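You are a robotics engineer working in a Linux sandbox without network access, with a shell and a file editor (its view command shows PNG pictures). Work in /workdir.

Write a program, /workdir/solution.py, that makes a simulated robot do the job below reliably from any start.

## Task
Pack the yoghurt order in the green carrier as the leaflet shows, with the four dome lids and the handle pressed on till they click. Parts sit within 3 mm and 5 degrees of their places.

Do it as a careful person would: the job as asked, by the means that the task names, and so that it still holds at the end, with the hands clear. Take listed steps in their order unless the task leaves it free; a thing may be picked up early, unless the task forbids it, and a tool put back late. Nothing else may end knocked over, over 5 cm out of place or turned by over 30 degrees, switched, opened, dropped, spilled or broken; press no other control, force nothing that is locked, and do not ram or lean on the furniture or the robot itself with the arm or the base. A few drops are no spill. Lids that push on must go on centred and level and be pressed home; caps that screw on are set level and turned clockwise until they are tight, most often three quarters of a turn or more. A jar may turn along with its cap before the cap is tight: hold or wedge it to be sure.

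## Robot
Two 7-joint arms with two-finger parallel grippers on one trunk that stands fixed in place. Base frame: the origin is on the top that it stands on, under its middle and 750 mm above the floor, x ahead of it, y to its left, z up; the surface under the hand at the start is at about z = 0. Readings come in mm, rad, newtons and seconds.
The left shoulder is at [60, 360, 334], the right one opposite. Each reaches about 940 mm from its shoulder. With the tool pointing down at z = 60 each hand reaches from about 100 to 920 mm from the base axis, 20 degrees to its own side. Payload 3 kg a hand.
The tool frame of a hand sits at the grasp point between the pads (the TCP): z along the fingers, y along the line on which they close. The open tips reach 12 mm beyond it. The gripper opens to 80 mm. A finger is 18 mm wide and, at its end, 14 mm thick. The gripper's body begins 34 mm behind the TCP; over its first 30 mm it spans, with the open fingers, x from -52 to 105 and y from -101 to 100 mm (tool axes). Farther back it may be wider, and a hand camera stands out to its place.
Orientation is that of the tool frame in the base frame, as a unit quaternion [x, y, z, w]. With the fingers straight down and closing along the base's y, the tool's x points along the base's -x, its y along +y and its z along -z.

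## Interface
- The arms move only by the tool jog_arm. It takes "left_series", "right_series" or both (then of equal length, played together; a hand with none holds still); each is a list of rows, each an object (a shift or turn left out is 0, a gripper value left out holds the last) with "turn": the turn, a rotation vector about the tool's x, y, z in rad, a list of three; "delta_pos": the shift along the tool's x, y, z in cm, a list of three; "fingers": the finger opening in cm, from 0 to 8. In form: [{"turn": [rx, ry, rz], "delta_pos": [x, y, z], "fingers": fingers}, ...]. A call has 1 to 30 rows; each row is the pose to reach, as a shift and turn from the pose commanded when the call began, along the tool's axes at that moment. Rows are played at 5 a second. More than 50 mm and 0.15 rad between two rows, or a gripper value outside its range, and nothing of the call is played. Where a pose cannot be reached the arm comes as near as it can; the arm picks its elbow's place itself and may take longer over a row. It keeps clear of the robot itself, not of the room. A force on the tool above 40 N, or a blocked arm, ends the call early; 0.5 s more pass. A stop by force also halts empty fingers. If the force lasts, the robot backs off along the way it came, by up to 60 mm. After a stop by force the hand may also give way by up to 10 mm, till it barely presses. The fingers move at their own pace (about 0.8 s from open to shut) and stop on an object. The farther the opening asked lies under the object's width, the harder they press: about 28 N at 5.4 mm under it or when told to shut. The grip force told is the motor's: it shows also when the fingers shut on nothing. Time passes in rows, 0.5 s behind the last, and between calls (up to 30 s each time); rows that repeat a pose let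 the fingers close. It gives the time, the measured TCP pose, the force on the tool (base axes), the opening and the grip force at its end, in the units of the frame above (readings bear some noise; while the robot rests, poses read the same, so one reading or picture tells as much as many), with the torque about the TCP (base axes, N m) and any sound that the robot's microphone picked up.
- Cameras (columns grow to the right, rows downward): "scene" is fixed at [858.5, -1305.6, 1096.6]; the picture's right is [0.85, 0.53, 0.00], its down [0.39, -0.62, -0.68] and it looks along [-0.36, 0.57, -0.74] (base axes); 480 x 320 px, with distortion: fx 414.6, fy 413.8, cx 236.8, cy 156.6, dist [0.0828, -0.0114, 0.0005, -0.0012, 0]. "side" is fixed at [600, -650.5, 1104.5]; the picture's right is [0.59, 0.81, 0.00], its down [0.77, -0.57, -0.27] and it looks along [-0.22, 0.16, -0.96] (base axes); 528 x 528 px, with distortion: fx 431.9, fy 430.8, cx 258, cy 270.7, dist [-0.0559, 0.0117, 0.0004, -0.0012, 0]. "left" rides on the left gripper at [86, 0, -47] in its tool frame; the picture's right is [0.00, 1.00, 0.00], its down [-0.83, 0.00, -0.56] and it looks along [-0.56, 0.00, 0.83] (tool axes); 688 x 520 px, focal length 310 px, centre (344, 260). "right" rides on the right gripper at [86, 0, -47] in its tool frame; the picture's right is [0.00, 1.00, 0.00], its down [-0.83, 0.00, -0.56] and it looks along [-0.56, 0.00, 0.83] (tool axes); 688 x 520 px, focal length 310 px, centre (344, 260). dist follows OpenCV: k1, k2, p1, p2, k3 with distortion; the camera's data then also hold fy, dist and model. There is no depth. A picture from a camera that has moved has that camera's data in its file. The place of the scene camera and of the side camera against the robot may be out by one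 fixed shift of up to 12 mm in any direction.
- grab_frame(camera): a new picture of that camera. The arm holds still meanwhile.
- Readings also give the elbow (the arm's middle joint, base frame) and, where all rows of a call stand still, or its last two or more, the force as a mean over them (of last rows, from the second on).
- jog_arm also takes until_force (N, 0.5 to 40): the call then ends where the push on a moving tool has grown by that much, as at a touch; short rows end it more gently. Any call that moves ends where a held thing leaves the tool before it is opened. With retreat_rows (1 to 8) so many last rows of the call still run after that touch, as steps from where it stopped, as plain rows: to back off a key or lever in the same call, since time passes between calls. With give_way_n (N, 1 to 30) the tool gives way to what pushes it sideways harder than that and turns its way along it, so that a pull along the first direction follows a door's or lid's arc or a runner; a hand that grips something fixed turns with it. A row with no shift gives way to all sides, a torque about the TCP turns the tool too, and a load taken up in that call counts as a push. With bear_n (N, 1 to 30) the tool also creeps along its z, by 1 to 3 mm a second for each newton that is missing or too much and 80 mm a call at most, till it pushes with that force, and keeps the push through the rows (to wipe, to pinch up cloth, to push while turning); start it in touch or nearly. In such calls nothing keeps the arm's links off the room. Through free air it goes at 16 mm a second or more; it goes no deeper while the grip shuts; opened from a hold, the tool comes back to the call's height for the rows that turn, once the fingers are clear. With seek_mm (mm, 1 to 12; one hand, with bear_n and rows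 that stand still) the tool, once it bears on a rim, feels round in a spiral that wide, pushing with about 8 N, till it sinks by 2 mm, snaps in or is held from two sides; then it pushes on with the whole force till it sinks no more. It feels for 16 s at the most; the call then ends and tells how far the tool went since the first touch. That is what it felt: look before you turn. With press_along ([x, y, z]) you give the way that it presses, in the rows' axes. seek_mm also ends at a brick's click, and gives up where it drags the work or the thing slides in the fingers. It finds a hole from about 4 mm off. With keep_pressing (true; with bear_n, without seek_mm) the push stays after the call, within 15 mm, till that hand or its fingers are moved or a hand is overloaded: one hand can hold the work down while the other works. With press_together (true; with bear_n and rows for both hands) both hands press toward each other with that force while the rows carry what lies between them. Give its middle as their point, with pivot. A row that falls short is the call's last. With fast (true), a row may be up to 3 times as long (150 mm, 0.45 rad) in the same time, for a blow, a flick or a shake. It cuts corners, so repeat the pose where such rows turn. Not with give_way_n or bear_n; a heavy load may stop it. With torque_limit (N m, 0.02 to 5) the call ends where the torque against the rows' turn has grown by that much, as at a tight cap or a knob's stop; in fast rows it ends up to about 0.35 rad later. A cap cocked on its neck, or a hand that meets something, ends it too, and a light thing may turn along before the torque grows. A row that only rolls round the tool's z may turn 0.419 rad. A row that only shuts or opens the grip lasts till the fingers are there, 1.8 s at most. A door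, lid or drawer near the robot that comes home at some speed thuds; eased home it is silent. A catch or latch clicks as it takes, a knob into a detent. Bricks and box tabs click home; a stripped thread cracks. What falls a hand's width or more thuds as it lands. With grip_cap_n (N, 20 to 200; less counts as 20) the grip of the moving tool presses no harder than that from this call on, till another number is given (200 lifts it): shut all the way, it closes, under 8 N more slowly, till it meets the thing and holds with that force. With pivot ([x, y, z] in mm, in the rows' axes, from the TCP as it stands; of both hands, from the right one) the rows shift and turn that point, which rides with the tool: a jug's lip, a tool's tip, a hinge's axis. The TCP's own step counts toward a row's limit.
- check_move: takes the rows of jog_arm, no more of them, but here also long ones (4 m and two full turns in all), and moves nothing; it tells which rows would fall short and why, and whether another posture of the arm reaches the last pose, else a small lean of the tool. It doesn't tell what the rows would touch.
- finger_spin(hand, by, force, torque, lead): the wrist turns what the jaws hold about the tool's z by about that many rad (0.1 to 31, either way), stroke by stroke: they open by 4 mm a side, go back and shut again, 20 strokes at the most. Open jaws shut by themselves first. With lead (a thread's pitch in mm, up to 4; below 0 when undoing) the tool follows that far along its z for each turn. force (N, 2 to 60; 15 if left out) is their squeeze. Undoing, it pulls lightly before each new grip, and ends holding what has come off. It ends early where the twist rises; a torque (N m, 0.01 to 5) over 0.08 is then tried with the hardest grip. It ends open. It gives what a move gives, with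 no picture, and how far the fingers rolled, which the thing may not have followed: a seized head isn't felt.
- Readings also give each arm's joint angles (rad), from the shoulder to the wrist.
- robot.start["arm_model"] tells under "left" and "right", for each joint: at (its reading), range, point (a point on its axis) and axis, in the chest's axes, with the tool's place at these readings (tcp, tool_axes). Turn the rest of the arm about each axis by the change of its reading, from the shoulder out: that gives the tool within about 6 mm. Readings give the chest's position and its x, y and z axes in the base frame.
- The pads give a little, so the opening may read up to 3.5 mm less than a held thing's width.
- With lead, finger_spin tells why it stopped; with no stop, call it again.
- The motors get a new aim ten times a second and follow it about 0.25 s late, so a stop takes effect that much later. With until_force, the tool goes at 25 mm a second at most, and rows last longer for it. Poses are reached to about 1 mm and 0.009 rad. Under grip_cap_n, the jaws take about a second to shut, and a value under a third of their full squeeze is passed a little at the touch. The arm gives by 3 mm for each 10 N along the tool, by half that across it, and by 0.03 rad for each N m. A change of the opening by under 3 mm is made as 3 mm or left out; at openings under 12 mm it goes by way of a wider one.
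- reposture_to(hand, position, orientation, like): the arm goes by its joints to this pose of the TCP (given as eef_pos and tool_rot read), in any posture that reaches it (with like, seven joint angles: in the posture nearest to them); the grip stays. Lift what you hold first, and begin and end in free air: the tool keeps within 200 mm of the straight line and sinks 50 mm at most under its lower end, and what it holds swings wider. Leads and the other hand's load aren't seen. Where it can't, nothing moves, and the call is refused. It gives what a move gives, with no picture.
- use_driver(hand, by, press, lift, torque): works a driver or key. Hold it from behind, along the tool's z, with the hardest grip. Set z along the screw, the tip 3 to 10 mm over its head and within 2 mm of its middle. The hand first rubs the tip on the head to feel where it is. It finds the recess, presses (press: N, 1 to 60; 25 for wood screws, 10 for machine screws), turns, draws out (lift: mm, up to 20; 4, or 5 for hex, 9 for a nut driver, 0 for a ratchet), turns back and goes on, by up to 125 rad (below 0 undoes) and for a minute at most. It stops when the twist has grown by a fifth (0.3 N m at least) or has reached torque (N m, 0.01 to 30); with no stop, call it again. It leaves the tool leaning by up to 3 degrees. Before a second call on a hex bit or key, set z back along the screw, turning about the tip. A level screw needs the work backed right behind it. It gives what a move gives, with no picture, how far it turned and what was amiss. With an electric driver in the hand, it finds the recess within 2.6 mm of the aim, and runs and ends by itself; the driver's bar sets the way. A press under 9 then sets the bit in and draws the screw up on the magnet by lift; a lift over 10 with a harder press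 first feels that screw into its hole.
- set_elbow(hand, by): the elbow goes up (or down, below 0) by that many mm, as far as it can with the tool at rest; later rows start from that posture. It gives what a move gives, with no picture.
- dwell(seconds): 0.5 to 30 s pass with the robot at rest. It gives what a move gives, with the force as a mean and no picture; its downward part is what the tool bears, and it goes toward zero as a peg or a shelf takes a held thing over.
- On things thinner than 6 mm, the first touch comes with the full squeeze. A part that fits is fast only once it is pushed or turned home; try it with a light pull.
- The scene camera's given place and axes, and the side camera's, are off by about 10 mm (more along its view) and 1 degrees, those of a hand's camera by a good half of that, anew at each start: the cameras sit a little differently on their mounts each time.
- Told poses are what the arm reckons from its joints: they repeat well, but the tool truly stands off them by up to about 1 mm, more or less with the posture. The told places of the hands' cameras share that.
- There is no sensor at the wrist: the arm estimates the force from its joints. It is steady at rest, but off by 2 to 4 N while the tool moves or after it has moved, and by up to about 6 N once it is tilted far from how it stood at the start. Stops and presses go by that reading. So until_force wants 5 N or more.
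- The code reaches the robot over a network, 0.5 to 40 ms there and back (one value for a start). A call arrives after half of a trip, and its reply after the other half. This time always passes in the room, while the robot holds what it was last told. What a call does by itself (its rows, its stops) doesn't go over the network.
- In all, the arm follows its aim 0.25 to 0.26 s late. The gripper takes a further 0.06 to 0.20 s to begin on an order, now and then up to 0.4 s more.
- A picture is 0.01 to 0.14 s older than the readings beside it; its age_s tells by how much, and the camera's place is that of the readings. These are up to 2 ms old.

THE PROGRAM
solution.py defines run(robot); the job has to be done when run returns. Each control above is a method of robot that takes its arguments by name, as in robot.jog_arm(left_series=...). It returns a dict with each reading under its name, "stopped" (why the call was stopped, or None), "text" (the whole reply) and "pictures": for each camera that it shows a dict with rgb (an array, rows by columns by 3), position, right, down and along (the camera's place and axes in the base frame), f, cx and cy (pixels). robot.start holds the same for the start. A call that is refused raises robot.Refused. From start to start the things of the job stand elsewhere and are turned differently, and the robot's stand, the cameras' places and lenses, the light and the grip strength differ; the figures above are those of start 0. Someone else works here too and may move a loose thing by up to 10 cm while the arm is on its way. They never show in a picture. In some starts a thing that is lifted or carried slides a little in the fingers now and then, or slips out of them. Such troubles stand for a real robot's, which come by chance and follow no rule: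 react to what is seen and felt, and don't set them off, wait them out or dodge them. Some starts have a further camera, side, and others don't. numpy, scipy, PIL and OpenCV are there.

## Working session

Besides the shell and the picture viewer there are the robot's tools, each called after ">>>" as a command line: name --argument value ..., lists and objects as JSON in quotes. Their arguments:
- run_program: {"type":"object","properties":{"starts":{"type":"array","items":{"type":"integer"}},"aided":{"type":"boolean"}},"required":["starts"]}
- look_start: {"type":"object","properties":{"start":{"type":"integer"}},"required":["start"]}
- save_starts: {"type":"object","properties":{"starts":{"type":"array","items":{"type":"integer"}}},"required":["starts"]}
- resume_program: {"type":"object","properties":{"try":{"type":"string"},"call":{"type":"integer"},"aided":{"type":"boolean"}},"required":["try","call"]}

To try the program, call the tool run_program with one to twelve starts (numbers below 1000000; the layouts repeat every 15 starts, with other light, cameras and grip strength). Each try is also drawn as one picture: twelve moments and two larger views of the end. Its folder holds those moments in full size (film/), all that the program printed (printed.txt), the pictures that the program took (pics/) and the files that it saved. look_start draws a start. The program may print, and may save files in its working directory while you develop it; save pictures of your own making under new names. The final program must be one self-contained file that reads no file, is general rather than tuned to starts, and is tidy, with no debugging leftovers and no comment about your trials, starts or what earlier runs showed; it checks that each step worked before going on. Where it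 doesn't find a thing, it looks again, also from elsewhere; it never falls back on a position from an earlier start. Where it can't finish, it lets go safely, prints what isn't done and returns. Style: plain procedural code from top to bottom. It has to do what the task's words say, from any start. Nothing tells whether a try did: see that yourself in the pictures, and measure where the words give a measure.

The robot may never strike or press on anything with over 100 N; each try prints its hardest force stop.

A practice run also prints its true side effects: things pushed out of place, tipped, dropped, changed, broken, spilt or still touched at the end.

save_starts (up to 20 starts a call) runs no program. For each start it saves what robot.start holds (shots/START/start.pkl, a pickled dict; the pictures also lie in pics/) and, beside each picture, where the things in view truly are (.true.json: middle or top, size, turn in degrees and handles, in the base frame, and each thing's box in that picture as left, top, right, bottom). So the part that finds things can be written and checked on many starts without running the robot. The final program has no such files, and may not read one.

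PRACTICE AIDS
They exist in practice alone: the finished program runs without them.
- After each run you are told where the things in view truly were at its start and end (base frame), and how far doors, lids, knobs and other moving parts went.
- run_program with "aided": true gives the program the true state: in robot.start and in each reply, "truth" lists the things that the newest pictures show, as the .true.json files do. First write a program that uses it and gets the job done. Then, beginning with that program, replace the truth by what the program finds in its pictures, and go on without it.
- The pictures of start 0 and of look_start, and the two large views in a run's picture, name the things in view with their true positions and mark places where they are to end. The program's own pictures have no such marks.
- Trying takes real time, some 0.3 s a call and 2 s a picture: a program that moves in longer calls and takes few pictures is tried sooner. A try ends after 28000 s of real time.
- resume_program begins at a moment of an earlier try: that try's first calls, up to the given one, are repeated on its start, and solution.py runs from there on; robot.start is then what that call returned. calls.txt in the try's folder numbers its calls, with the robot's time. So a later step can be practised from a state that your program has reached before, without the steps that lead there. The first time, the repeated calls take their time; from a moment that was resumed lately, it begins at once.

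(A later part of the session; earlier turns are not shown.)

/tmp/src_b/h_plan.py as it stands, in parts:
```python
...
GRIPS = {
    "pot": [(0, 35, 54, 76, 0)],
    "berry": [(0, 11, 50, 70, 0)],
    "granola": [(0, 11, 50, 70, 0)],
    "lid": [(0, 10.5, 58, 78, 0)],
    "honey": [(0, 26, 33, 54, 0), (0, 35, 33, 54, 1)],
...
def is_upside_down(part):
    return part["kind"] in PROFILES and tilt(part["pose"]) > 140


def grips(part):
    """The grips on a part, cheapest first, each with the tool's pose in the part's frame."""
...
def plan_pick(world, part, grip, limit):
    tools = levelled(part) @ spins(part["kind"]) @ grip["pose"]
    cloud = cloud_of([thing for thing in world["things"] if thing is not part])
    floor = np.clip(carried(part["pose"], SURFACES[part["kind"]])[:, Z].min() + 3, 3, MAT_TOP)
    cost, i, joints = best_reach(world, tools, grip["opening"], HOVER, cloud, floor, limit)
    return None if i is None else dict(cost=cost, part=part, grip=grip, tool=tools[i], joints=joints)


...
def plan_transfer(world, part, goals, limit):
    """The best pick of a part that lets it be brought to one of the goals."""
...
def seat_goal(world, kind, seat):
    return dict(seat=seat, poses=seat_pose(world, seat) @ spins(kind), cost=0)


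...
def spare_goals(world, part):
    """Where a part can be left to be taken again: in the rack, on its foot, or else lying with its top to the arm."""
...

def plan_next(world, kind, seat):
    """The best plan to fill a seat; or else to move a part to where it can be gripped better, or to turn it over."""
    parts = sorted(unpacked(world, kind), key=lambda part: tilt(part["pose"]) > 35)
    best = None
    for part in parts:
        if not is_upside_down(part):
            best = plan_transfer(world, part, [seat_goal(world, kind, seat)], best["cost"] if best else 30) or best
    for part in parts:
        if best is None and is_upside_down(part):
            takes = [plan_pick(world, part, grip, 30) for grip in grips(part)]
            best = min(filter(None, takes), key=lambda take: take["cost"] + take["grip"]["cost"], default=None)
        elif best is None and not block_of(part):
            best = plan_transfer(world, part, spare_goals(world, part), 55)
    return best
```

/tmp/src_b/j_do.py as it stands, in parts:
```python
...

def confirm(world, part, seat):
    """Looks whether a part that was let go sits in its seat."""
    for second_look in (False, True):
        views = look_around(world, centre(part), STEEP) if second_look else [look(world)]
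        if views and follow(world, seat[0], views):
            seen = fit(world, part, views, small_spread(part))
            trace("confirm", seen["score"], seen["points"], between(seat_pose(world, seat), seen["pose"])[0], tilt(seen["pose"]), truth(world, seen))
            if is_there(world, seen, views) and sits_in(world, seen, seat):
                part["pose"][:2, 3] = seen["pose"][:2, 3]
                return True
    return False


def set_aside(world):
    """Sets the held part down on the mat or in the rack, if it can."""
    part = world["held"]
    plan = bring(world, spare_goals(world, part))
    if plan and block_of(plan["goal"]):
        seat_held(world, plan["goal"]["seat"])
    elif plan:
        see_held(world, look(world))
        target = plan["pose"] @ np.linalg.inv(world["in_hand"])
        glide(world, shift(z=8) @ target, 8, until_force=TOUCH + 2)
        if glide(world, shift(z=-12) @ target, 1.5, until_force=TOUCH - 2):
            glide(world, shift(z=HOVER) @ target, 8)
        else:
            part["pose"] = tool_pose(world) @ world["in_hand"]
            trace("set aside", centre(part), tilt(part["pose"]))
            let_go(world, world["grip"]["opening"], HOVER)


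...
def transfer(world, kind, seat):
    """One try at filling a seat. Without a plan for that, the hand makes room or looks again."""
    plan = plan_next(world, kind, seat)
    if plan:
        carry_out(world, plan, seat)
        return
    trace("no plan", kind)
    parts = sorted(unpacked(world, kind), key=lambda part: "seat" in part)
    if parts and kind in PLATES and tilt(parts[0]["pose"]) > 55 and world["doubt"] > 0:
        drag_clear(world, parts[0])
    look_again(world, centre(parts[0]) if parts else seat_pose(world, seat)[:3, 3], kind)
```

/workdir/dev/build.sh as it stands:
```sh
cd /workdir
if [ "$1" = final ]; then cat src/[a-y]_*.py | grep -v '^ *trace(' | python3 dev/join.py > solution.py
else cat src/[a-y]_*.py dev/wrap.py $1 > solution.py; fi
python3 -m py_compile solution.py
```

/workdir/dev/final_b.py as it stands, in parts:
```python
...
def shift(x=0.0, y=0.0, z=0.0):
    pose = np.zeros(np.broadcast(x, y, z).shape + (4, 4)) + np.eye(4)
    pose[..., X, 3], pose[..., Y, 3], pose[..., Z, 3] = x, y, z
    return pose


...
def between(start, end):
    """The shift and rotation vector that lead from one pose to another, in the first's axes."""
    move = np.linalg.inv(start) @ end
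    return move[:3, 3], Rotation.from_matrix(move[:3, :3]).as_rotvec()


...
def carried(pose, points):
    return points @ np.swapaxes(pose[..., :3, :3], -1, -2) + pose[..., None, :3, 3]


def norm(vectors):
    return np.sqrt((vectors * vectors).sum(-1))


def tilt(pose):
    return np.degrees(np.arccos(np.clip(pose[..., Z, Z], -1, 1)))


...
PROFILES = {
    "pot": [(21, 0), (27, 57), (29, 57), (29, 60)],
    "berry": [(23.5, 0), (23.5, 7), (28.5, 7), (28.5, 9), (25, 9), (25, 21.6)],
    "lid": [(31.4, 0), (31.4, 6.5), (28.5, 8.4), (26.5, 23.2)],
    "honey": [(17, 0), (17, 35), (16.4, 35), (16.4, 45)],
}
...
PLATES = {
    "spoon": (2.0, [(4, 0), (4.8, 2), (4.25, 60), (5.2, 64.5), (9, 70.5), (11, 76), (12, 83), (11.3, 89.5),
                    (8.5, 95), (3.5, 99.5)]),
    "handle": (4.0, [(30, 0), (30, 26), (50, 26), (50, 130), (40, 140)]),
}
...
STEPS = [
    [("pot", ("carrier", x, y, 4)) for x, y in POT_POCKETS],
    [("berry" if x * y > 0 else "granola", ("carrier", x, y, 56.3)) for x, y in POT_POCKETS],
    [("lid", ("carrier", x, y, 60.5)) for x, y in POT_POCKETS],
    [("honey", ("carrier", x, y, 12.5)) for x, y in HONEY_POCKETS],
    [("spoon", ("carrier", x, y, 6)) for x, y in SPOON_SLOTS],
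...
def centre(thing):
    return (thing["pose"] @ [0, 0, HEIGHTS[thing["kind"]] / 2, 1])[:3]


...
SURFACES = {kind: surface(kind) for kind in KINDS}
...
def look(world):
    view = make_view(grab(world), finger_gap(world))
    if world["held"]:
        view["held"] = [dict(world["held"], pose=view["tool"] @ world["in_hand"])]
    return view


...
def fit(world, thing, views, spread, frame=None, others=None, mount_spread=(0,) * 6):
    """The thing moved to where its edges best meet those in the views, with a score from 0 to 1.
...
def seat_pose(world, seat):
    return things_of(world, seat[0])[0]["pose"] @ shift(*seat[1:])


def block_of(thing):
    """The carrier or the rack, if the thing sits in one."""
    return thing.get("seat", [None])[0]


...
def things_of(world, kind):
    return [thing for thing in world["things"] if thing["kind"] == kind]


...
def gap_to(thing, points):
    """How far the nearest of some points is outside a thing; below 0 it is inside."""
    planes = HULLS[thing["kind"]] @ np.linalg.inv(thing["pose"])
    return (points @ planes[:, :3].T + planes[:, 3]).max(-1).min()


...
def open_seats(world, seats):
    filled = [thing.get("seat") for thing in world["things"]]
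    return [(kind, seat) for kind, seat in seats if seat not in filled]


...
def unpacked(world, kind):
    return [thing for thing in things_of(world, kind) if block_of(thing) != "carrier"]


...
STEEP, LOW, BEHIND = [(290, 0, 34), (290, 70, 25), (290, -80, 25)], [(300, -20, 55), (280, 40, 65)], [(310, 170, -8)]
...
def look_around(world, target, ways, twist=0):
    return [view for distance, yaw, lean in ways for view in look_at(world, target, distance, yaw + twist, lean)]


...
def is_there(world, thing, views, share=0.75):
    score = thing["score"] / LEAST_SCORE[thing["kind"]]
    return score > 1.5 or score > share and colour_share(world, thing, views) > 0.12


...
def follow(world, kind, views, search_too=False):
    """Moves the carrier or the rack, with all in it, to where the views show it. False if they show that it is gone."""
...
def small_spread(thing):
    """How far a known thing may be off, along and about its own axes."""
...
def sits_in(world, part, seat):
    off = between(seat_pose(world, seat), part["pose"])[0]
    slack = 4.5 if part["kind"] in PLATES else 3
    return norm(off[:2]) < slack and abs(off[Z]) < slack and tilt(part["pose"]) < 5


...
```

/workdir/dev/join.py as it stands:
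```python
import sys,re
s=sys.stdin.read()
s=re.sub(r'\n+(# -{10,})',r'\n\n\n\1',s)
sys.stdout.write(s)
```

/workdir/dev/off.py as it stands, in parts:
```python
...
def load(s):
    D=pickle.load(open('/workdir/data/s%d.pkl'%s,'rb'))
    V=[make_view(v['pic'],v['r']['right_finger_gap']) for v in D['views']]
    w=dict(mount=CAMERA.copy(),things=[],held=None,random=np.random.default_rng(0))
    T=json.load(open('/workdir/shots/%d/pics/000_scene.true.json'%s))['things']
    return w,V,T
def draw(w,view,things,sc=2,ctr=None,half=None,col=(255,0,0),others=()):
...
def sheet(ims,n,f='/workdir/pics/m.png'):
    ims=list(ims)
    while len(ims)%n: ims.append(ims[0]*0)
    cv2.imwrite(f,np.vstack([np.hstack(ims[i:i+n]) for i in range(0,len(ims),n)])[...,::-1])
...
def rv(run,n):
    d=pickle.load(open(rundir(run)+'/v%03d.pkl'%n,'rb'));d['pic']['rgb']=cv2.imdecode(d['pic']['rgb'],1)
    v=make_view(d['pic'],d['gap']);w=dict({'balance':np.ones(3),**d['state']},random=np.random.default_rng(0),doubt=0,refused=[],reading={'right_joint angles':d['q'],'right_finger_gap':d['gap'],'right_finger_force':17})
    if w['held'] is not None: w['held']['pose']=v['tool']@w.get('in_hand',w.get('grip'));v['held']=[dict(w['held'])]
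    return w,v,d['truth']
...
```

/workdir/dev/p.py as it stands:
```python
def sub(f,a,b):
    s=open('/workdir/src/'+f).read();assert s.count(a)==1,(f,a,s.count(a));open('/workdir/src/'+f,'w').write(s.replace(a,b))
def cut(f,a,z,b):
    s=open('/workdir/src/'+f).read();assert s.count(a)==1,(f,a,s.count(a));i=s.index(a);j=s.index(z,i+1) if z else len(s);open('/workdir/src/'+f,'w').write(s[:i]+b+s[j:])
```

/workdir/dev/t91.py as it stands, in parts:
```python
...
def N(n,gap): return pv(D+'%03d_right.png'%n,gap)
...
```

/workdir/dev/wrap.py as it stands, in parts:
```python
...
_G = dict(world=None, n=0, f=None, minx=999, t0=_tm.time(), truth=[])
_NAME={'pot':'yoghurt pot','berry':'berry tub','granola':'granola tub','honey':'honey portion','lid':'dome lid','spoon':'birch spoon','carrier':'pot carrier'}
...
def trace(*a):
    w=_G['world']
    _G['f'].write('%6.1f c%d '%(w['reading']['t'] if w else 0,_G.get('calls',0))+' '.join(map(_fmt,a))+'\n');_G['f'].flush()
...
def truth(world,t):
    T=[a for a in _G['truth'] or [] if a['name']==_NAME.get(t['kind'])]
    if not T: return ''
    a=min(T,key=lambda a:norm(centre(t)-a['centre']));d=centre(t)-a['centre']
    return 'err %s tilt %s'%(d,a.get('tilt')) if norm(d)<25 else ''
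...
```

```bash
cd /workdir; cat src/c_arm.py src/d_move.py; cat dev/t92.py dev/t93.py dev/dg.py dev/lg.sh
```

```text
# ---------------------------------------------------------------- the arm and its clearance

SHOULDER, LEFT_SHOULDER = np.array([[60.0, -360.0, 334.0], [60.0, 360.0, 334.0]])
JOINT_LOW = np.array([-2.862, -1.728, -2.862, 0.105, -2.862, -0.576, -3.648])
JOINT_HIGH = np.array([2.862, 1.728, 2.862, 3.037, 2.862, 3.124, 2.077])
LEFT_REST = np.array([0, -0.35, 0, 2.35, 0, np.pi - 2, 0])
WRIST_ROLLS = np.linspace(-3.5, 1.95, 130)
ELBOW_LEAST_X, ELBOW_LEAST_Z = -100.0, 440.0  # a wall stands behind the arm, and the leaflet beside it
SELF_MARGIN = 40  # the robot keeps this far from itself
CAMERA = np.array([[0, -0.827, -0.562, 85.8], [1, 0, 0, 0], [0, -0.562, 0.827, -47.4], [0, 0, 0, 1]])


def arm_frames(joints):
    """Frames of the upper arm, the elbow, the wrist and the tool."""
    q = np.moveaxis(joints, -1, 0)
    upper = shift(*SHOULDER) @ turn(Z, q[0]) @ turn(Y, q[1]) @ turn(Z, q[2])
    elbow = upper @ shift(82.5, 0, 316) @ turn(Y, q[3])
    wrist = elbow @ shift(-82.5, 0, 384) @ turn(Z, q[4]) @ turn(Y, q[5])
    return upper, elbow, wrist, wrist @ shift(-88, 0, 207) @ turn(Z, q[6])


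def postures(tool):
    """Joint angles that reach a tool pose, four for each wrist roll; NaN where there are none."""
    wrist = tool[..., None, :, :] @ turn(Z, -WRIST_ROLLS) @ shift(88, 0, -207)
    axes, reach = wrist[..., :3, :3], wrist[..., :3, 3] - SHOULDER
    seen = np.einsum("...ij,...i->...j", axes, reach)
    upper, fore = np.hypot(82.5, 316), np.hypot(82.5, 384)
    found = []
    with np.errstate(invalid="ignore", divide="ignore"):
        inner = np.arccos((upper ** 2 + fore ** 2 - norm(reach) ** 2) / (2 * upper * fore))
        q4 = np.pi + np.arctan(82.5 / 316) + np.arctan(82.5 / 384) - inner
        across = 82.5 * np.cos(q4) - 316 * np.sin(q4) - 82.5
        along = 82.5 * np.sin(q4) + 316 * np.cos(q4) + 384
        for side in (1, -1):
            bend = np.arccos(along / np.hypot(seen[..., X], seen[..., Z]))
            q6 = (np.arctan2(-seen[..., X], seen[..., Z]) + side * bend + 2) % (2 * np.pi) - 2
            ahead = np.cos(q6) * seen[..., X] + np.sin(q6) * seen[..., Z]
            q5 = -np.arctan2(seen[..., Y] / across, ahead / across)
            m = axes @ (turn(Y, -q6) @ turn(Z, -q5) @ turn(Y, -q4))[..., :3, :3]
            for s in (1, -1):
                q1 = np.arctan2(s * m[..., Y, Z], s * m[..., X, Z])
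                q3 = np.arctan2(s * m[..., Z, Y], -s * m[..., Z, X])
                q2 = s * np.arccos(m[..., Z, Z])
                found.append(np.stack([q1, q2, q3, q4, q5, q6, WRIST_ROLLS + 0 * q4], -1))
    return np.concatenate(found, -2)


def joint_room(joints):
    return np.nan_to_num(np.minimum(joints - JOINT_LOW, JOINT_HIGH - joints), nan=-1.0)


def arm_room(world, joints):
    """How far the arm's links stay from the wall, the table, the things and the robot itself."""
    upper, elbow, wrist, tool = arm_frames(joints)
    upper_end = (upper @ shift(z=316))[..., :3, 3]
    wall = np.minimum(upper_end[..., X], elbow[..., X, 3]) - ELBOW_LEAST_X
    moving = np.concatenate([
        carried(elbow, np.array([[-82.5, 0, 200], [-82.5, 0, 290]])),
        carried(wrist, np.array([[0, 0, 0], [-88, 0, -25], [-88, 0, 60.0]])),
        carried(tool, np.array([[0, 65, -68], [0, -65, -68], [85, 0, -72], [0, 0, -15.0]]))], -2)
    radii = np.array([62, 70, 62, 52, 55, 42, 42, 32, 35])
    posts = np.array([[60, -360, z] for z in (40, 110, 180, 260, 334)]
                     + [[0, 0, z] for z in range(40, 800, 60)], float)
    housing = carried(shift(*SHOULDER) @ turn(Z, joints[..., 0]), np.array([[0, 88, 0], [0, -88, 0.0]]))
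    links = np.concatenate([carried(upper, np.array([[0, 0, 90], [0, 0, 180.0]])), housing], -2)
    to_links = norm(moving[..., None, :] - links[..., None, :, :]) - 50
    to_links[..., :2, :2] = np.inf
    own = np.minimum(norm(moving[..., None, :] - posts).min(-1) - 76, to_links.min(-1))
    own -= SELF_MARGIN - 6 * min(world["doubt"], 3)
    things = world["tree"].query(moving[..., :5, :])[0] - radii[:5]
    table = moving[..., :5, Z] - radii[:5] - world["floor"]
    return np.minimum.reduce([wall + 10, upper_end[..., Z] - ELBOW_LEAST_Z + 10,
                              (own - radii).min(-1), things.min(-1), table.min(-1)])


def hand_boxes(gap):
    """The hand as boxes in the tool frame, each from its low to its high corner; fingers first."""
    g = gap / 2
    finger = np.array([[[-9, g, -7], [9, g + 14, 12]], [[-10, g + 2, -16], [10, g + 19, -7]],
                       [[-11, g + 6, -36], [11, g + 27, -16]]])
    body = np.array([[[-22, -96, -50], [22, 96, -34]], [[-29, -103, -105], [29, 103, -44]],
                     [[-53, -19, -105], [-28, 19, -44]], [[28, -24, -105], [106, 24, -46]]])
    return np.concatenate([finger, finger * [1, -1, 1], body])


def box_corners(boxes):
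    picks = grid([0, 1], [0, 1], [0, 1])
    return boxes[:, picks, [X, Y, Z]]


def hand_room(tools, boxes, cloud, floor):
    """For each tool pose, how far the boxes stay from the points of a cloud and from the floor."""
    middles, halves = boxes.mean(1), np.abs(boxes[:, 1] - boxes[:, 0]) / 2
    corners = box_corners(boxes).reshape(-1, 3)
    low, high = corners.min(0) - 30, corners.max(0) + 30
    room = []
    for tool in tools.reshape(-1, 4, 4):
        points = (cloud - tool[:3, 3]) @ tool[:3, :3]
        points = points[((points > low) & (points < high)).all(1)]
        beyond = np.abs(points[:, None] - middles) - halves
        gaps = norm(np.maximum(beyond, 0)) + np.minimum(beyond.max(-1), 0)
        room.append(min(gaps.min(initial=30), carried(tool, corners)[:, Z].min() - floor))
    return np.reshape(room, tools.shape[:-2])


def best_posture(world, tools):
    """A posture at the first tool pose from which the others can be reached, and its cost."""
    joints = postures(tools)
    room = joint_room(joints)
    margin = np.minimum(room[0].min(-1), room[:, :, 3:].min((0, 2)))
    usable = np.flatnonzero(margin > 0.05)
    if len(usable) == 0:
        return None, np.inf
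    joints, margin = joints[:, usable], margin[usable]
    clear = arm_room(world, joints).min(0)
    cost = (40 * np.maximum(0.25 - margin, 0) ** 2 / 0.25 + np.maximum(50 - clear, 0) / 20
            + 6 * (np.abs(joints[0, :, 4]) > 1.7) + np.abs(joints[0]) @ [0.1, 0, 0.35, 0, 0.9, 0, 0]
            + np.abs(joints[0] - world["reading"]["right_joint angles"]).sum(-1) / 10
            + sum(8 * (norm(joints[0] - other) < 0.5) for other in world["refused"]))
    cost[clear < 10] = np.inf
    return joints[0, np.argmin(cost)], cost.min()


def way_is_clear(world, start, end):
    """Whether the arm can go straight from one posture to another, the tool staying fairly level."""
    share = np.linspace(0, 1, int(np.abs(end - start).max() / 0.04) + 3)[:, None]
    joints = start + share * (end - start)
    tools = arm_frames(joints)[3]
    path = tools[:, :3, 3]
    leans = 180 - tilt(tools)
    if (norm(path - path[0] - share * (path[-1] - path[0])).max() > 130
            or path[:, Z].min() < min(path[0, Z], path[-1, Z]) - 35
            or leans.max() > max(leans[0], leans[-1], 40) + 10):
        return False
    arm = arm_room(world, joints)
    if arm.min() < min(arm[0], arm[-1], 20) - 5:
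        return False
    hand = moving_room(world, tools, world["floor"])
    ease = np.minimum(norm(path - path[0]) / 8 + hand[0], norm(path - path[-1]) / 8 + hand[-1]) - 3
    return (hand >= np.minimum(ease, 15)).all()


def find_way(world, goal, straight):
    """Postures to pass through to the goal posture, or None; the straight way only if that is allowed.

    Ways are grown from both ends till two of them meet.
    """
    start = np.array(world["reading"]["right_joint angles"])
    if straight and way_is_clear(world, start, goal):
        return [goal]
    trees = [[start]], [[goal]]
    for attempt in range(500):
        ends = [tree[world["random"].integers(len(tree))][-1] for tree in trees]
        via = random_posture(world, *ends, min(0.4 + attempt / 60, 1.5))
        if via is None:
            continue
        links = [next((way + [via] for way in sorted(tree, key=lambda way: norm(way[-1] - via) + len(way) / 3)[:3]
                       if way_is_clear(world, way[-1], via)), None) for tree in trees]
        if all(links):
            return shortened(world, links[0] + links[1][-2::-1], straight)
        for tree, link in zip(trees, links):
            tree += [link] if link else []
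    return None


def shortened(world, way, straight):
    """The way after its start, without the postures that can be left out."""
    for i in range(len(way) - 2, 0, -1):
        if (straight or len(way) > 3) and way_is_clear(world, way[i - 1], way[i + 1]):
            del way[i]
    return way[1:]


def random_posture(world, start, goal, spread):
    """A posture in free air somewhere above the way between two others, or None."""
    random = world["random"]
    middle = start + random.uniform(0, 1) * (goal - start)
    tool = arm_frames(middle)[3]
    tool[Z, 3] = np.clip(tool[Z, 3], arm_frames(np.array([start, goal]))[3][:, Z, 3].min(), 350)
    lift = [30, 0, 60, 0, 0, 0] + random.normal(0, [40, 40, 35, 0.12, 0.12, 0.25])
    tool = stepped(tool, spread * lift)
    joints = postures(tool)
    joints = joints[joint_room(joints).min(-1) > 0.06]
    joints = joints[arm_room(world, joints) > 20]
    if len(joints) == 0 or moving_room(world, tool, world["floor"]) < 20:
        return None
    return joints[np.argmin(norm(joints - middle))]


# ---------------------------------------------------------------- moving


def note(world, reply):
    """Keeps a reply's readings, and tells whether its move ran to the end."""
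    world["reading"] = reply
    world["clicks"] += "snap" in str(reply.get("heard", ""))
    shift_off, turn_off = between(world["aim"], tool_pose(world))
    arrived = not reply["stopped"] and norm(shift_off) < 2.5 and norm(turn_off) < 0.025
    sprung = not reply["stopped"] and norm(np.array(reply["right_contact_force"])) > 7
    if not arrived and not sprung:
        world["aim"] = tool_pose(world)
    return arrived


def tool_pose(world, hand="right"):
    pose = shift(*world["reading"][hand + "_eef_pos"])
    pose[:3, :3] = Rotation.from_quat(world["reading"][hand + "_tool_rot"]).as_matrix()
    return pose


def finger_gap(world):
    return world["reading"]["right_finger_gap"]


def straight_rows(start, end, step):
    move, spin = between(start, end)
    count = int(min(max(norm(move) / step, norm(spin) / 0.12), 29)) + 1
    return [{"delta_pos": list(move * i / count / 10), "turn": list(spin * i / count)}
            for i in range(1, count + 1)]


def glide(world, target, step=25, **options):
    """Moves the tool along a straight line, and tells whether it got there."""
    rows = straight_rows(world["aim"], target, step)
    world["aim"] = target
    return note(world, world["robot"].jog_arm(right_series=rows, **options))


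def set_fingers(world, gap, hand="right"):
    note(world, world["robot"].jog_arm(**{hand + "_series": [{"fingers": gap / 10}] * 2}, grip_cap_n=20))


def reposture(world, hand, tool, joints):
    return world["robot"].reposture_to(hand=hand, position=list(tool[:3, 3]), like=list(joints),
                                       orientation=list(Rotation.from_matrix(tool[:3, :3]).as_quat()))


def swing(world, joints):
    """Moves the arm by its joints, and tells whether it got there. The robot may refuse the way."""
    tool = arm_frames(joints)[3]
    reply = reposture(world, "right", tool, joints)
    world["aim"] = tool
    return note(world, reply)


def travel(world, goal):
    """Takes the arm through free air to a posture, and tells whether it got there."""
    for straight in (True, False, False):
        way = find_way(world, goal, straight)
        with suppress(world["robot"].Refused):
            return way is not None and all(swing(world, joints) for joints in way)
    world["refused"].append(goal)
    return False


def glide_left(world, target, step=40, **options):
    """Moves the left tool along a straight line, and tells whether it got there."""
    note(world, world["robot"].jog_arm(left_series=straight_rows(tool_pose(world, "left"), target, step), **options))
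    shift_off, turn_off = between(tool_pose(world, "left"), target)
    trace("left", shift_off, turn_off * 57, np.array(world["reading"]["left_joint angles"]))
    return norm(shift_off) < 4 and norm(turn_off) < 0.05


def park_left_arm(world):
    """Takes the left hand up and away to its own side, and tells whether it is out of the way."""
    rest = shift(*(LEFT_SHOULDER - SHOULDER)) @ arm_frames(LEFT_REST)[3]
    glide_left(world, shift(z=350 - tool_pose(world, "left")[Z, 3]) @ tool_pose(world, "left"))
    glide_left(world, rest)
    with suppress(world["robot"].Refused):
        note(world, reposture(world, "left", rest, LEFT_REST))
    return tool_pose(world, "left")[Y, 3] > 250


# all seat checks in logged runs: free fit against a fit held level in the seat
exec(open('dev/off.py').read())
import re
rows=[]
for d in sorted(sum([glob.glob('runs/'+g) for g in sys.argv[1:]],[])):
    kind=None;last=None;seen_one=False
    for l in open(d+'/log.txt'):
        m=re.search(r' PLAN (\w+)',l)
        if m: kind=m[1];seen_one=False
        m=re.search(r'view (\d+)',l)
        if m: last=int(m[1])
        m=re.search(r'confirm ([\d.]+) (\d+) \[(.*?)\] ([\d.]+)',l)
        if m: rows.append((kind,d[5:],last,seen_one,float(m[1]),[float(x) for x in m[3].split()],float(m[4])));seen_one=True
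pickle.dump(rows,open('/tmp/confirms.pkl','wb'))
for k in ('pot','berry','granola','honey','spoon'):
    R=[r for r in rows if r[0]==k and not r[3]];o=np.array([r[5] for r in R]);t=np.array([r[6] for r in R])
    print(k,len(R),'second looks',sum(r[0]==k and r[3] for r in rows),'z',np.percentile(o[:,2],[0,5,50,95,100]),'xy',np.percentile(norm(o[:,:2]),[50,95,100]),'tilt',np.percentile(t,[50,95,100]))
for r in rows:
    if r[3]: print(r)
exec(open('dev/off.py').read())
import re
for d in sorted(sum([glob.glob('runs/'+g) for g in('014_*','023_*','031_*','033_*','034_*','035_*')],[])):
    L=open(d+'/log.txt').read().split('\n');at=None
    c=[np.array(m[1].split(),float) for l in L for m in [re.search(r'calibrated [\d.]+ \[(.*?)\]',l)] if m][0]
    for i,l in enumerate(L):
        m=re.search(r'PLAN (\w+) .*?\[(.*?)\]',l)
        if m: kind,at=m[1],np.array(m[2].split(),float)
        m=re.search(r'LOST ([\d.]+) ([\d.]+) \[(.*?)\]',l)
        if m and float(m[2])<1.5:
            p=np.array(m[3].split(),float);print(d[5:],kind,'from pick %.0f, from carrier %.0f, z %.0f'%(norm(p[:2]-at[:2]),norm(p[:2]-c[:2]),p[2]),end=' | ')
print()
# colour share of tubs with and without a lid, in the last views of steps
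out={}
for d in sorted(glob.glob('runs/031_*')+glob.glob('runs/023_*')):
    run=d[5:8].lstrip('0')+':'+d.split('start')[1];F=sorted(glob.glob(d+'/v*.pkl'))
    for n in range(len(F)-1,40,-7):
        w,v,T=rv(run,n)
        if w['held'] is not None: continue
        for t in w['things']:
            if t['kind'] in('berry','granola') and block_of(t)=='carrier' and views_of(w,[v],centre(t)):
                lid=[o for o in things_of(w,'lid') if o.get('seat',())[:3]==t['seat'][:3]]
                w2=dict(w,things=[o for o in w['things'] if o['kind']!='lid']);C=shown_colours(w2,t,[v],COLOURS[t['kind']][1])
                if len(C)>30:
                    C=C*w['balance']+4;out.setdefault((t['kind'],bool(lid)),[]).append((colour_share(w2,t,[v]),np.median(C.min(1)/C.max(1))))
for k,a in sorted(out.items()): a=np.array(a);print(k,len(a),'share',np.percentile(a[:,0],[0,10,50,90,100]),'pale',np.percentile(a[:,1],[0,10,50,90,100]))
import sys,glob,re
import numpy as np
def nums(s): return [float(x) for x in re.findall(r'-?\d+\.\d*',s)]
for d in sorted(glob.glob('/workdir/runs/%03d_*'%int(sys.argv[1]))):
    if len(sys.argv)>2 and d.split('start')[1] not in sys.argv[2:]: continue
    print('==',d.split('/')[-1]);plan=None;last=None;v=0;ref=0;prevp=None
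    for l in open(d+'/log.txt'):
        l=re.sub(r'\s+',' ',l).replace('[ ','[').strip();t=l.split(' ')
        if len(t)<3: continue
        k=t[2];show=False
        if k=='view': v=t[3];continue
        if k=='PLAN':
            key=l.split('PLAN')[1].split('[')[0];c=float(l.split('cost ')[1].split()[0])
            show=key==prevp or c>10 or l.endswith('False');prevp=key;plan=t[3]
        elif k=='stock': show='{}' not in l
        elif k=='see': show=float(t[3])<.3 or np.abs(nums(l.split('[')[1])[:3]).max()>3.5
        elif k=='held': show=float(t[4])<.3 or np.abs(nums(l.split('[')[1])[:3]).max()>3.2 or np.abs(nums(l.split('[')[2])[:3]).max()>4
        elif k=='inserted': show=float(t[3])>(5 if plan in('lid','handle') else 3.2)
        elif k=='confirm': show=float(t[3])<.35 or np.abs(nums(l.split('[')[1])[:3]).max()>2.2
        elif k in('carrier','rack'): show=float(t[3])<.42 or np.abs(nums(l.split('[')[1])[:3]).max()>2.2
        elif k=='!':
            show='snap' not in l and not ('FORCE' in l and last in('carrier','below') )
        elif k=='REFUSED': ref+=1
        elif k in('SLIP','LOST','DROP','other','turn','cands2','gone','no','NO','set') or 'Traceback' in l: show=True
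        elif k=='bring': show='None' in l
        last=k
        if show: print('  %s v%s %s: %s'%(t[1],v,plan,' '.join(t[2:]).replace('stopped in row','row')[:125]))
    if ref: print('  refusals',ref)
# lg.sh run start [from to] : log without views
sed -n "${3:-1},${4:-\$}p" /workdir/runs/$(printf %03d $1)_start$2/log.txt | awk '/   view /{v=v" "$NF;next}{if(v!=""){n=split(v,a," ");printf "[v%s%s] ",a[1],(n>1?"-"a[n]:"");v=""};print}' | sed 's/ *stopped in row//; s/(right hand): the force on the tool changed by as much as was asked; the commanded pose now *l*/FORCE/; s/np.float64//g; s/  */ /g; s/\[ /[/g' | cut -c1-${W:-170}
```

```bash
cd /workdir; export OMP_NUM_THREADS=1; cat > dev/t94.py <<'E'
# free fit against a fit held level in the seat, on logged first looks at tubs
exec(open('dev/off.py').read())
R=pickle.load(open('/tmp/confirms.pkl','rb'));out=[]
for kind,run,n,second,sc,off,t in R:
    if kind not in('berry','granola') or second: continue
    r=str(int(run[:3]))+':'+run.split('start')[1]
    try: w,v,T=rv(r,n)
    except Exception as e: continue
    seats=[s for k,s in open_seats(w,STEPS[1]) if k==kind]
    part,seat=min(((p,s) for p in unpacked(w,kind) for s in seats),key=lambda a:norm(a[0]['pose'][:3,3]-seat_pose(w,a[1])[:3,3]))
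    follow(w,'carrier',[v])
    seen=fit(w,part,[v],small_spread(part));lev=fit(w,dict(part,pose=seat_pose(w,seat)),[v],[1.5,1.5,.5,0,0,0])
    o=between(seat_pose(w,seat),lev['pose'])[0]
    out.append((kind=='berry',seen['score'],lev['score'],lev['score']/seen['score'],norm(o[:2]),o[2],sits_in(w,seen,seat),is_there(w,lev,[v])))
    if not out[-1][6] or out[-1][3]<.8: print(r,n,np.array(out[-1]),between(seat_pose(w,seat),seen['pose'])[0],'%.1f'%tilt(seen['pose']))
a=np.array(out)
for b in(0,1): print(b,(a[:,0]==b).sum());print(np.percentile(a[a[:,0]==b,1:],[0,2,10,50,90,100],axis=0))
E
time python3 dev/t94.py
```

```text
14:30 70 [0.   0.41 0.37 0.91 2.06 0.29 0.   1.  ] [-3.96 -0.47  3.15] 2.1
14:32 71 [0.   0.49 0.39 0.79 2.15 0.12 1.   1.  ] [-1.16 -0.06 -0.04] 1.3
14:38 66 [1.   0.56 0.44 0.78 0.25 0.12 1.   1.  ] [0.06 0.19 1.57] 1.7
14:40 70 [0.   0.55 0.39 0.71 0.63 0.11 1.   1.  ] [-0.6   0.13 -0.06] 1.2
14:44 64 [ 1.    0.54  0.42  0.77  1.58 -0.07  1.    1.  ] [ 0.09  0.19 -0.96] 1.8
23:109 66 [1.   0.58 0.51 0.89 0.67 0.3  0.   1.  ] [-0.4  -2.74 -0.5 ] 6.0
31:201 74 [ 1.    0.38  0.36  0.93  1.15 -0.04  0.    1.  ] [-1.46  3.27  1.42] 1.9
31:206 54 [1.   0.5  0.47 0.94 0.67 0.18 0.   1.  ] [ 0.19 -0.14  2.29] 5.9
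31:209 52 [ 0.    0.56  0.44  0.78  0.83 -0.04  1.    1.  ] [-0.6  -1.05 -0.63] 2.0
35:227 91 [0.   0.63 0.51 0.81 0.53 0.23 0.   1.  ] [-0.17 -0.3   0.76] 6.0
35:228 80 [ 0.    0.6   0.5   0.84  0.84 -0.1   0.    1.  ] [0.03 0.25 0.62] 5.6
35:228 109 [0.   0.57 0.54 0.96 2.41 0.48 0.   1.  ] [ 2.76 -1.19  1.09] 3.6
0 79
[[ 0.41  0.37  0.71  0.25 -0.19  0.    1.  ]
 [ 0.42  0.38  0.79  0.33 -0.18  0.    1.  ]
 [ 0.43  0.41  0.87  0.49 -0.03  1.    1.  ]
 [ 0.5   0.48  0.96  0.94  0.27  1.    1.  ]
 [ 0.57  0.54  1.    1.86  0.55  1.    1.  ]
 [ 0.63  0.62  1.08  2.46  0.79  1.    1.  ]]
1 78
[[ 0.31  0.29  0.77  0.22 -0.35  0.    1.  ]
 [ 0.37  0.36  0.81  0.24 -0.26  0.    1.  ]
 [ 0.4   0.4   0.89  0.47 -0.17  1.    1.  ]
 [ 0.5   0.47  0.95  0.98  0.12  1.    1.  ]
 [ 0.57  0.53  1.04  1.61  0.38  1.    1.  ]
 [ 0.6   0.6   1.15  2.8   0.52  1.    1.  ]]
real	0m30.088s
user	0m29.597s
sys	0m0.260s
```

```bash
cd /workdir; export OMP_NUM_THREADS=1; cat > dev/t95.py <<'E'
__name__='x'
exec(open('dev/t91.py').read())
w=pickle.load(open('/tmp/w9227.pkl','rb'));seat=('carrier',45,45,56.3);ims=[]
for name,views in (('one',[N(202,59)]),('three',[N(n,59) for n in(205,208,212)]),('again',[N(n,59) for n in(214,219,224)])):
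    follow(w,'carrier',views)
    for k in range(3):
        part=dict(kind='berry',pose=seat_pose(w,seat)@shift(*w['random'].normal(0,.6,2)))
        seen=fit(w,part,views,small_spread(part));lev=fit(w,dict(part,pose=seat_pose(w,seat)),views,[1.5,1.5,.5,0,0,0])
        print(name,'%.2f'%seen['score'],between(seat_pose(w,seat),seen['pose'])[0],'tilt %.1f'%tilt(seen['pose']),'level %.2f'%lev['score'],between(seat_pose(w,seat),lev['pose'])[0],is_there(w,lev,views))
    if name!='again':
        for v in views[:2]:
            ims+=[draw(w,v,[],6,centre(lev),45 if name!='one' else 45),draw(w,v,[lev],6,centre(lev),45,(0,255,0)),draw(w,v,[seen],6,centre(lev),45)]
sheet(ims[3:],3)
E
python3 dev/t95.py
```

```text
one 0.48 [0.47 0.51 1.56] tilt 5.0 level 0.46 [0.84 1.51 0.19] True
one 0.47 [0.43 0.52 1.58] tilt 5.1 level 0.46 [0.83 1.51 0.16] True
one 0.47 [0.45 0.52 1.59] tilt 5.0 level 0.46 [0.83 1.51 0.17] True
three 0.52 [-0.93 -0.16  5.1 ] tilt 2.2 level 0.45 [-0.69 -0.55  0.07] True
three 0.52 [-0.93 -0.15  5.16] tilt 2.2 level 0.45 [-0.75 -0.53  0.07] True
three 0.52 [-1.33 -0.28  4.22] tilt 3.4 level 0.45 [-0.66 -0.55  0.07] True
again 0.50 [-0.65  0.13  3.72] tilt 1.5 level 0.43 [ 0.61  1.27 -0.54] True
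again 0.50 [-0.64  0.14  3.72] tilt 1.5 level 0.43 [ 0.63  1.25 -0.48] True
again 0.46 [ 0.56  1.47 -2.61] tilt 0.4 level 0.43 [ 0.63  1.25 -0.48] True
```

View /workdir/pics/m.png

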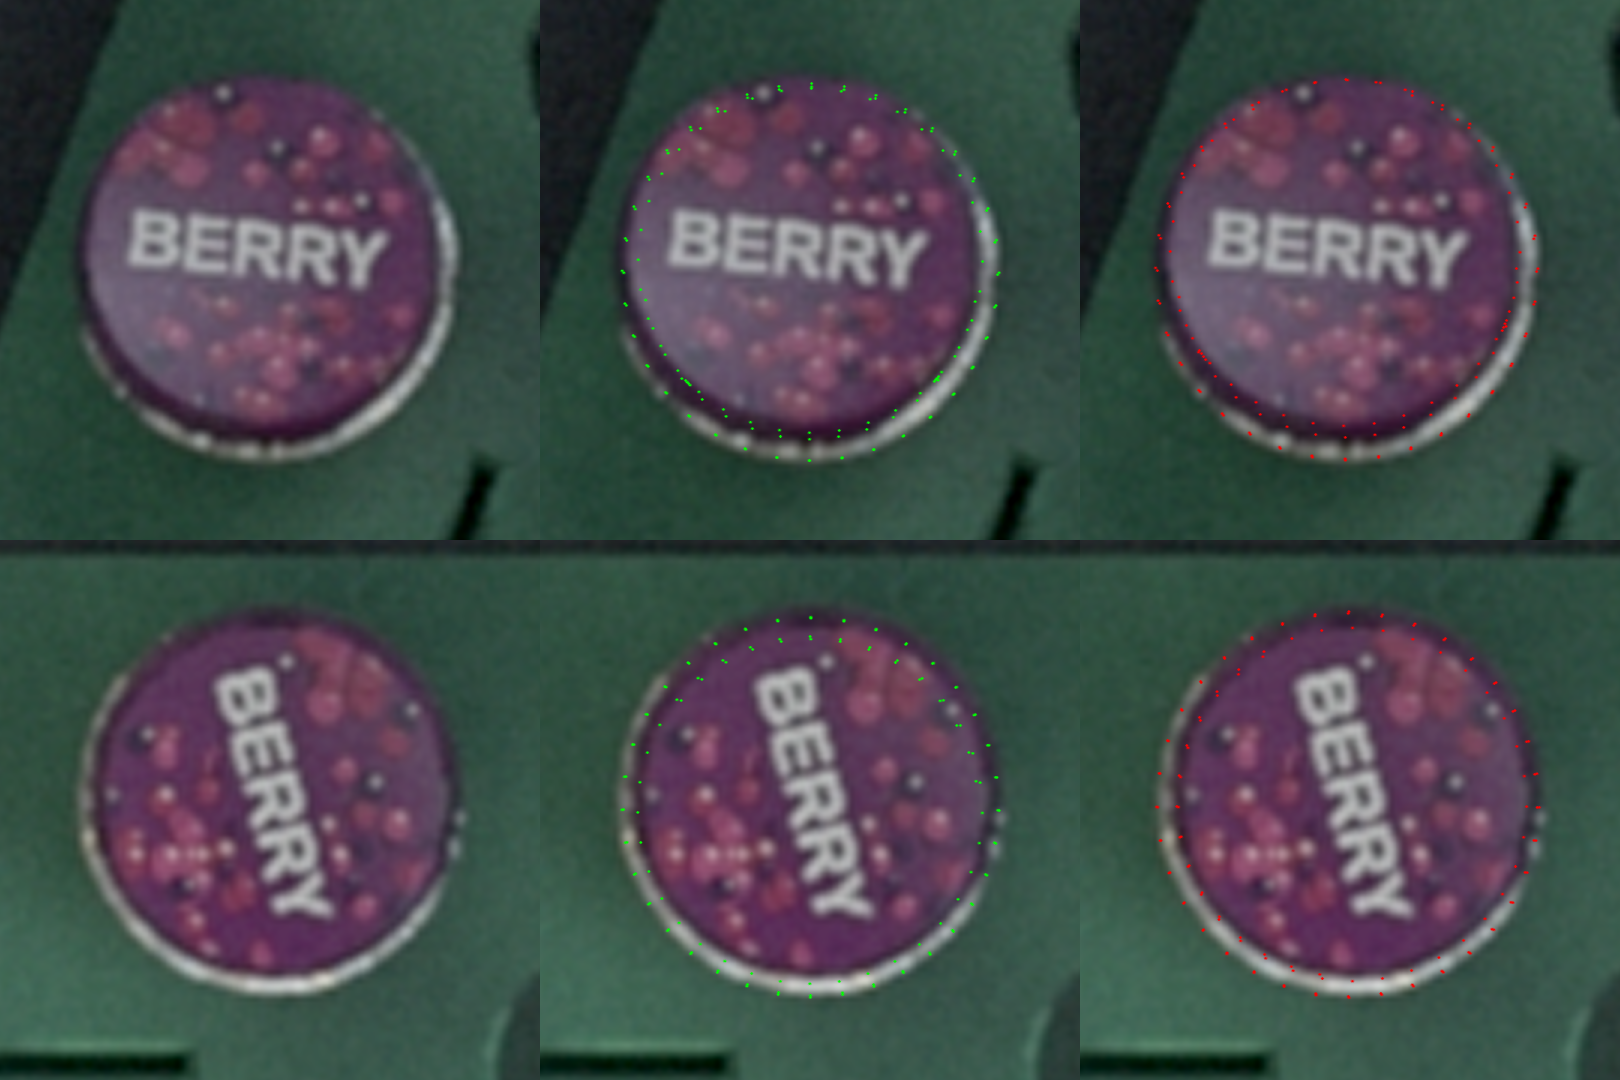

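```bash
cd /workdir; cat > /tmp/e.py <<'E'
exec(open('/workdir/dev/p.py').read())
cut('j_do.py','def confirm(world, part, seat):','def set_aside','''def confirm(world, part, seat):
    """Looks whether a part that was let go sits in its seat. A round one may fit the views nearly as well there."""
    for second_look in (False, True):
        views = look_around(world, centre(part), STEEP) if second_look else [look(world)]
        if views and follow(world, seat[0], views):
            seen = fit(world, part, views, small_spread(part))
            trace("confirm", seen["score"], seen["points"], between(seat_pose(world, seat), seen["pose"])[0], tilt(seen["pose"]), truth(world, seen))
            if part["kind"] in PROFILES and not sits_in(world, seen, seat):
                seated = fit(world, dict(part, pose=seat_pose(world, seat)), views, [1.5, 1.5, 0.5, 0, 0, 0])
                trace("seated", seated["score"] / (seen["score"] + 1e-3), between(seat_pose(world, seat), seated["pose"])[0])
                seen = seated if seated["score"] > 0.8 * seen["score"] else seen
            if is_there(world, seen, views) and sits_in(world, seen, seat):
                part["pose"][:2, 3] = seen["pose"][:2, 3]
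                return True
    return False


''')
cut('h_plan.py','def plan_next(world, kind, seat):',None,'''def next_parts(world, kind, seat):
    """The parts to choose from for a seat, standing ones first. A loose part in or over the seat has to go first."""
    room = dict(kind=kind, pose=seat_pose(world, seat))
    loose = [part for other in GRIPS for part in things_of(world, other) if not block_of(part)]
    in_the_way = [part for part in loose
                  if gap_to(room, carried(part["pose"], SURFACES[part["kind"]]) * [1, 1, 0] + centre(room) * [0, 0, 1]) < 1]
    if in_the_way:
        return [max(in_the_way, key=lambda part: centre(part)[Z])]
    return sorted(unpacked(world, kind), key=lambda part: tilt(part["pose"]) > 35)


def plan_next(world, kind, seat):
    """The best plan to fill a seat; or else to move a part to where it can be gripped better, or to turn it over."""
    parts, best = next_parts(world, kind, seat), None
    for part in parts:
        if part["kind"] == kind and not is_upside_down(part):
            best = plan_transfer(world, part, [seat_goal(world, kind, seat)], best["cost"] if best else 30) or best
    for part in parts:
        if best is None and is_upside_down(part):
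            takes = [plan_pick(world, part, grip, 30) for grip in grips(part)]
            best = min(filter(None, takes), key=lambda take: take["cost"] + take["grip"]["cost"], default=None)
        elif best is None and not block_of(part):
            best = plan_transfer(world, part, spare_goals(world, part), 55)
    return best


''')
sub('j_do.py','''    parts = sorted(unpacked(world, kind), key=lambda part: "seat" in part)
    if parts and kind in PLATES and tilt''','''    parts = sorted(next_parts(world, kind, seat), key=lambda part: "seat" in part)
    if parts and parts[0]["kind"] in PLATES and tilt''')
E
python3 /tmp/e.py; sh dev/build.sh; grep -n "def grab" -A3 dev/wrap.py | head -3; cat dev/x7.py | head -60; ls runs | tail -30; du -sh runs; df -h /workdir | tail -1
```

```text
30:def grab(world):
31-    r=world['robot'].grab_frame(camera='right');_G['truth']=r.get('truth');_G['calls']=_G.get('calls',0)+1
32-    p=r['pictures']['right'];n=_G['n'];_G['n']+=1
# practice harness: lay a pot near the arm's foot, then begin afresh; stops after the pots
_move_out=move_out_hemmed_parts;_spare=spare_goals
def move_out_hemmed_parts(world):
    global spare_goals
    r=np.random.default_rng(int(abs(world['mount'][0,3])*1e4))
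    near=lambda p:min(things_of(world,'pot'),key=lambda t:norm(centre(t)[:2]-p[:2]))
    part=min([t for t in things_of(world,'pot') if tilt(t['pose'])<30],key=lambda t:centre(t)[0])
    spare_goals=lambda w,p:[g for g in _spare(w,p) if g['cost']>0]
    plan=plan_transfer(world,part,spare_goals(world,part),70)
    if plan is None: print('cannot lay');return
    at=plan['place']['pose'][:3,3];carry_out(world,plan);part=near(at)
    edge=things_of(world,'rack')[0]['pose'][0,3]-65;plan=None;world['doubt']=1.5
    for y in range(-440,-640,-20):
        pose=shift(edge-42,y,25)@turn(Z,np.pi+r.normal(0,.2))@turn(Y,np.radians(83))@shift(z=-30)
        P=carried(pose,SURFACES['pot'])
        if min(gap_to(o,P) for o in world['things'] if o is not part)<6 or norm(P[:,:2]-SHOULDER[:2]).min()<85: continue
        goals=[dict(poses=pose@turn(Z,[0,np.pi,.26,-.26,np.pi+.26,np.pi-.26]),cost=0)]
        plan=plan_transfer(world,part,goals,55)
        if plan: break
    if plan is None: print('no place');return
    spare_goals=lambda w,p:goals
    trace('ARRANGE',pose[:3,3]);carry_out(world,plan);spare_goals=_spare
    print('laid at',centre(near(pose[:3,3])),tilt(near(pose[:3,3])['pose']))
    look_at(world,(400,-400,20),375,0,30)
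    world.update(things=[],floor=160,doubt=0,refused=[]);refresh_obstacles(world);trace('AFRESH')
    take_stock(world);print('hemmed',[(t['kind'],centre(t)) for t in hemmed_in(world)])
    _move_out(world)
_pack=pack
def pack(world):
    global STEPS
    keep=STEPS;STEPS=STEPS[:1];_pack(world)
034_start217
034_start226
035_start227
035_start228
035_start229
036_start1022
036_start1023
036_start1024
036_start1025
036_start1026
036_start1027
036_start1028
036_start1029
036_start1030
036_start1031
036_start1032
036_start1033
037_start10253
037_start1034
037_start1035
037_start1036
037_start2048
037_start3071
037_start4099
037_start5120
037_start6151
037_start7175
037_start8209
037_start9227
038_start9227
18G	runs
/dev/vda        252G   20G   62G  24% /
```

```bash
cd /workdir; cat > dev/x9.py <<'E'
# practice harness: each tub is first let go off-centre on its pot; stops after the tubs
_aim=aim_at_seat;_push=push_home;_confirm=confirm;_spoiled={};_now=[None];_r=np.random.default_rng(int(_tm.time()))
def aim_at_seat(world,seat,view):
    pose=_aim(world,seat,view);_now[0]=None
    if world['held']['kind'] in('berry','granola') and _spoiled.get(seat,0) is not None:
        if seat not in _spoiled:
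            a=_r.uniform(0,6.3);_spoiled[seat]=_r.uniform(3,9)*np.array([np.cos(a),np.sin(a)])
        _now[0]=seat;pose=shift(*_spoiled[seat])@pose
    return pose
def push_home(world,target,clicking):
    ok=_push(world,target,clicking)
    if _now[0]:
        print('off %.1f felt %s'%(norm(_spoiled[_now[0]]),ok),end=' ');_spoiled[_now[0]]=None;return True
    return ok
def confirm(world,part,seat):
    ok=_confirm(world,part,seat)
    if part['kind']!='pot':
        T=[a for a in _G['truth'] if a['name']==_NAME[part['kind']]];c=seat_pose(world,seat)[:3,3]+[0,0,10.8]
        a=min(T,key=lambda a:norm(c-a['centre']));print('-> %s true xy %.1f z %.1f tilt %s'%(ok,norm((a['centre']-c)[:2]),(a['centre']-c)[2],a['tilt']))
    return ok
_pack=pack
def pack(world):
    global STEPS
    keep=STEPS;STEPS=STEPS[:2];_pack(world)
E
sh dev/build.sh dev/x9.py
```

```text
(no output)
```

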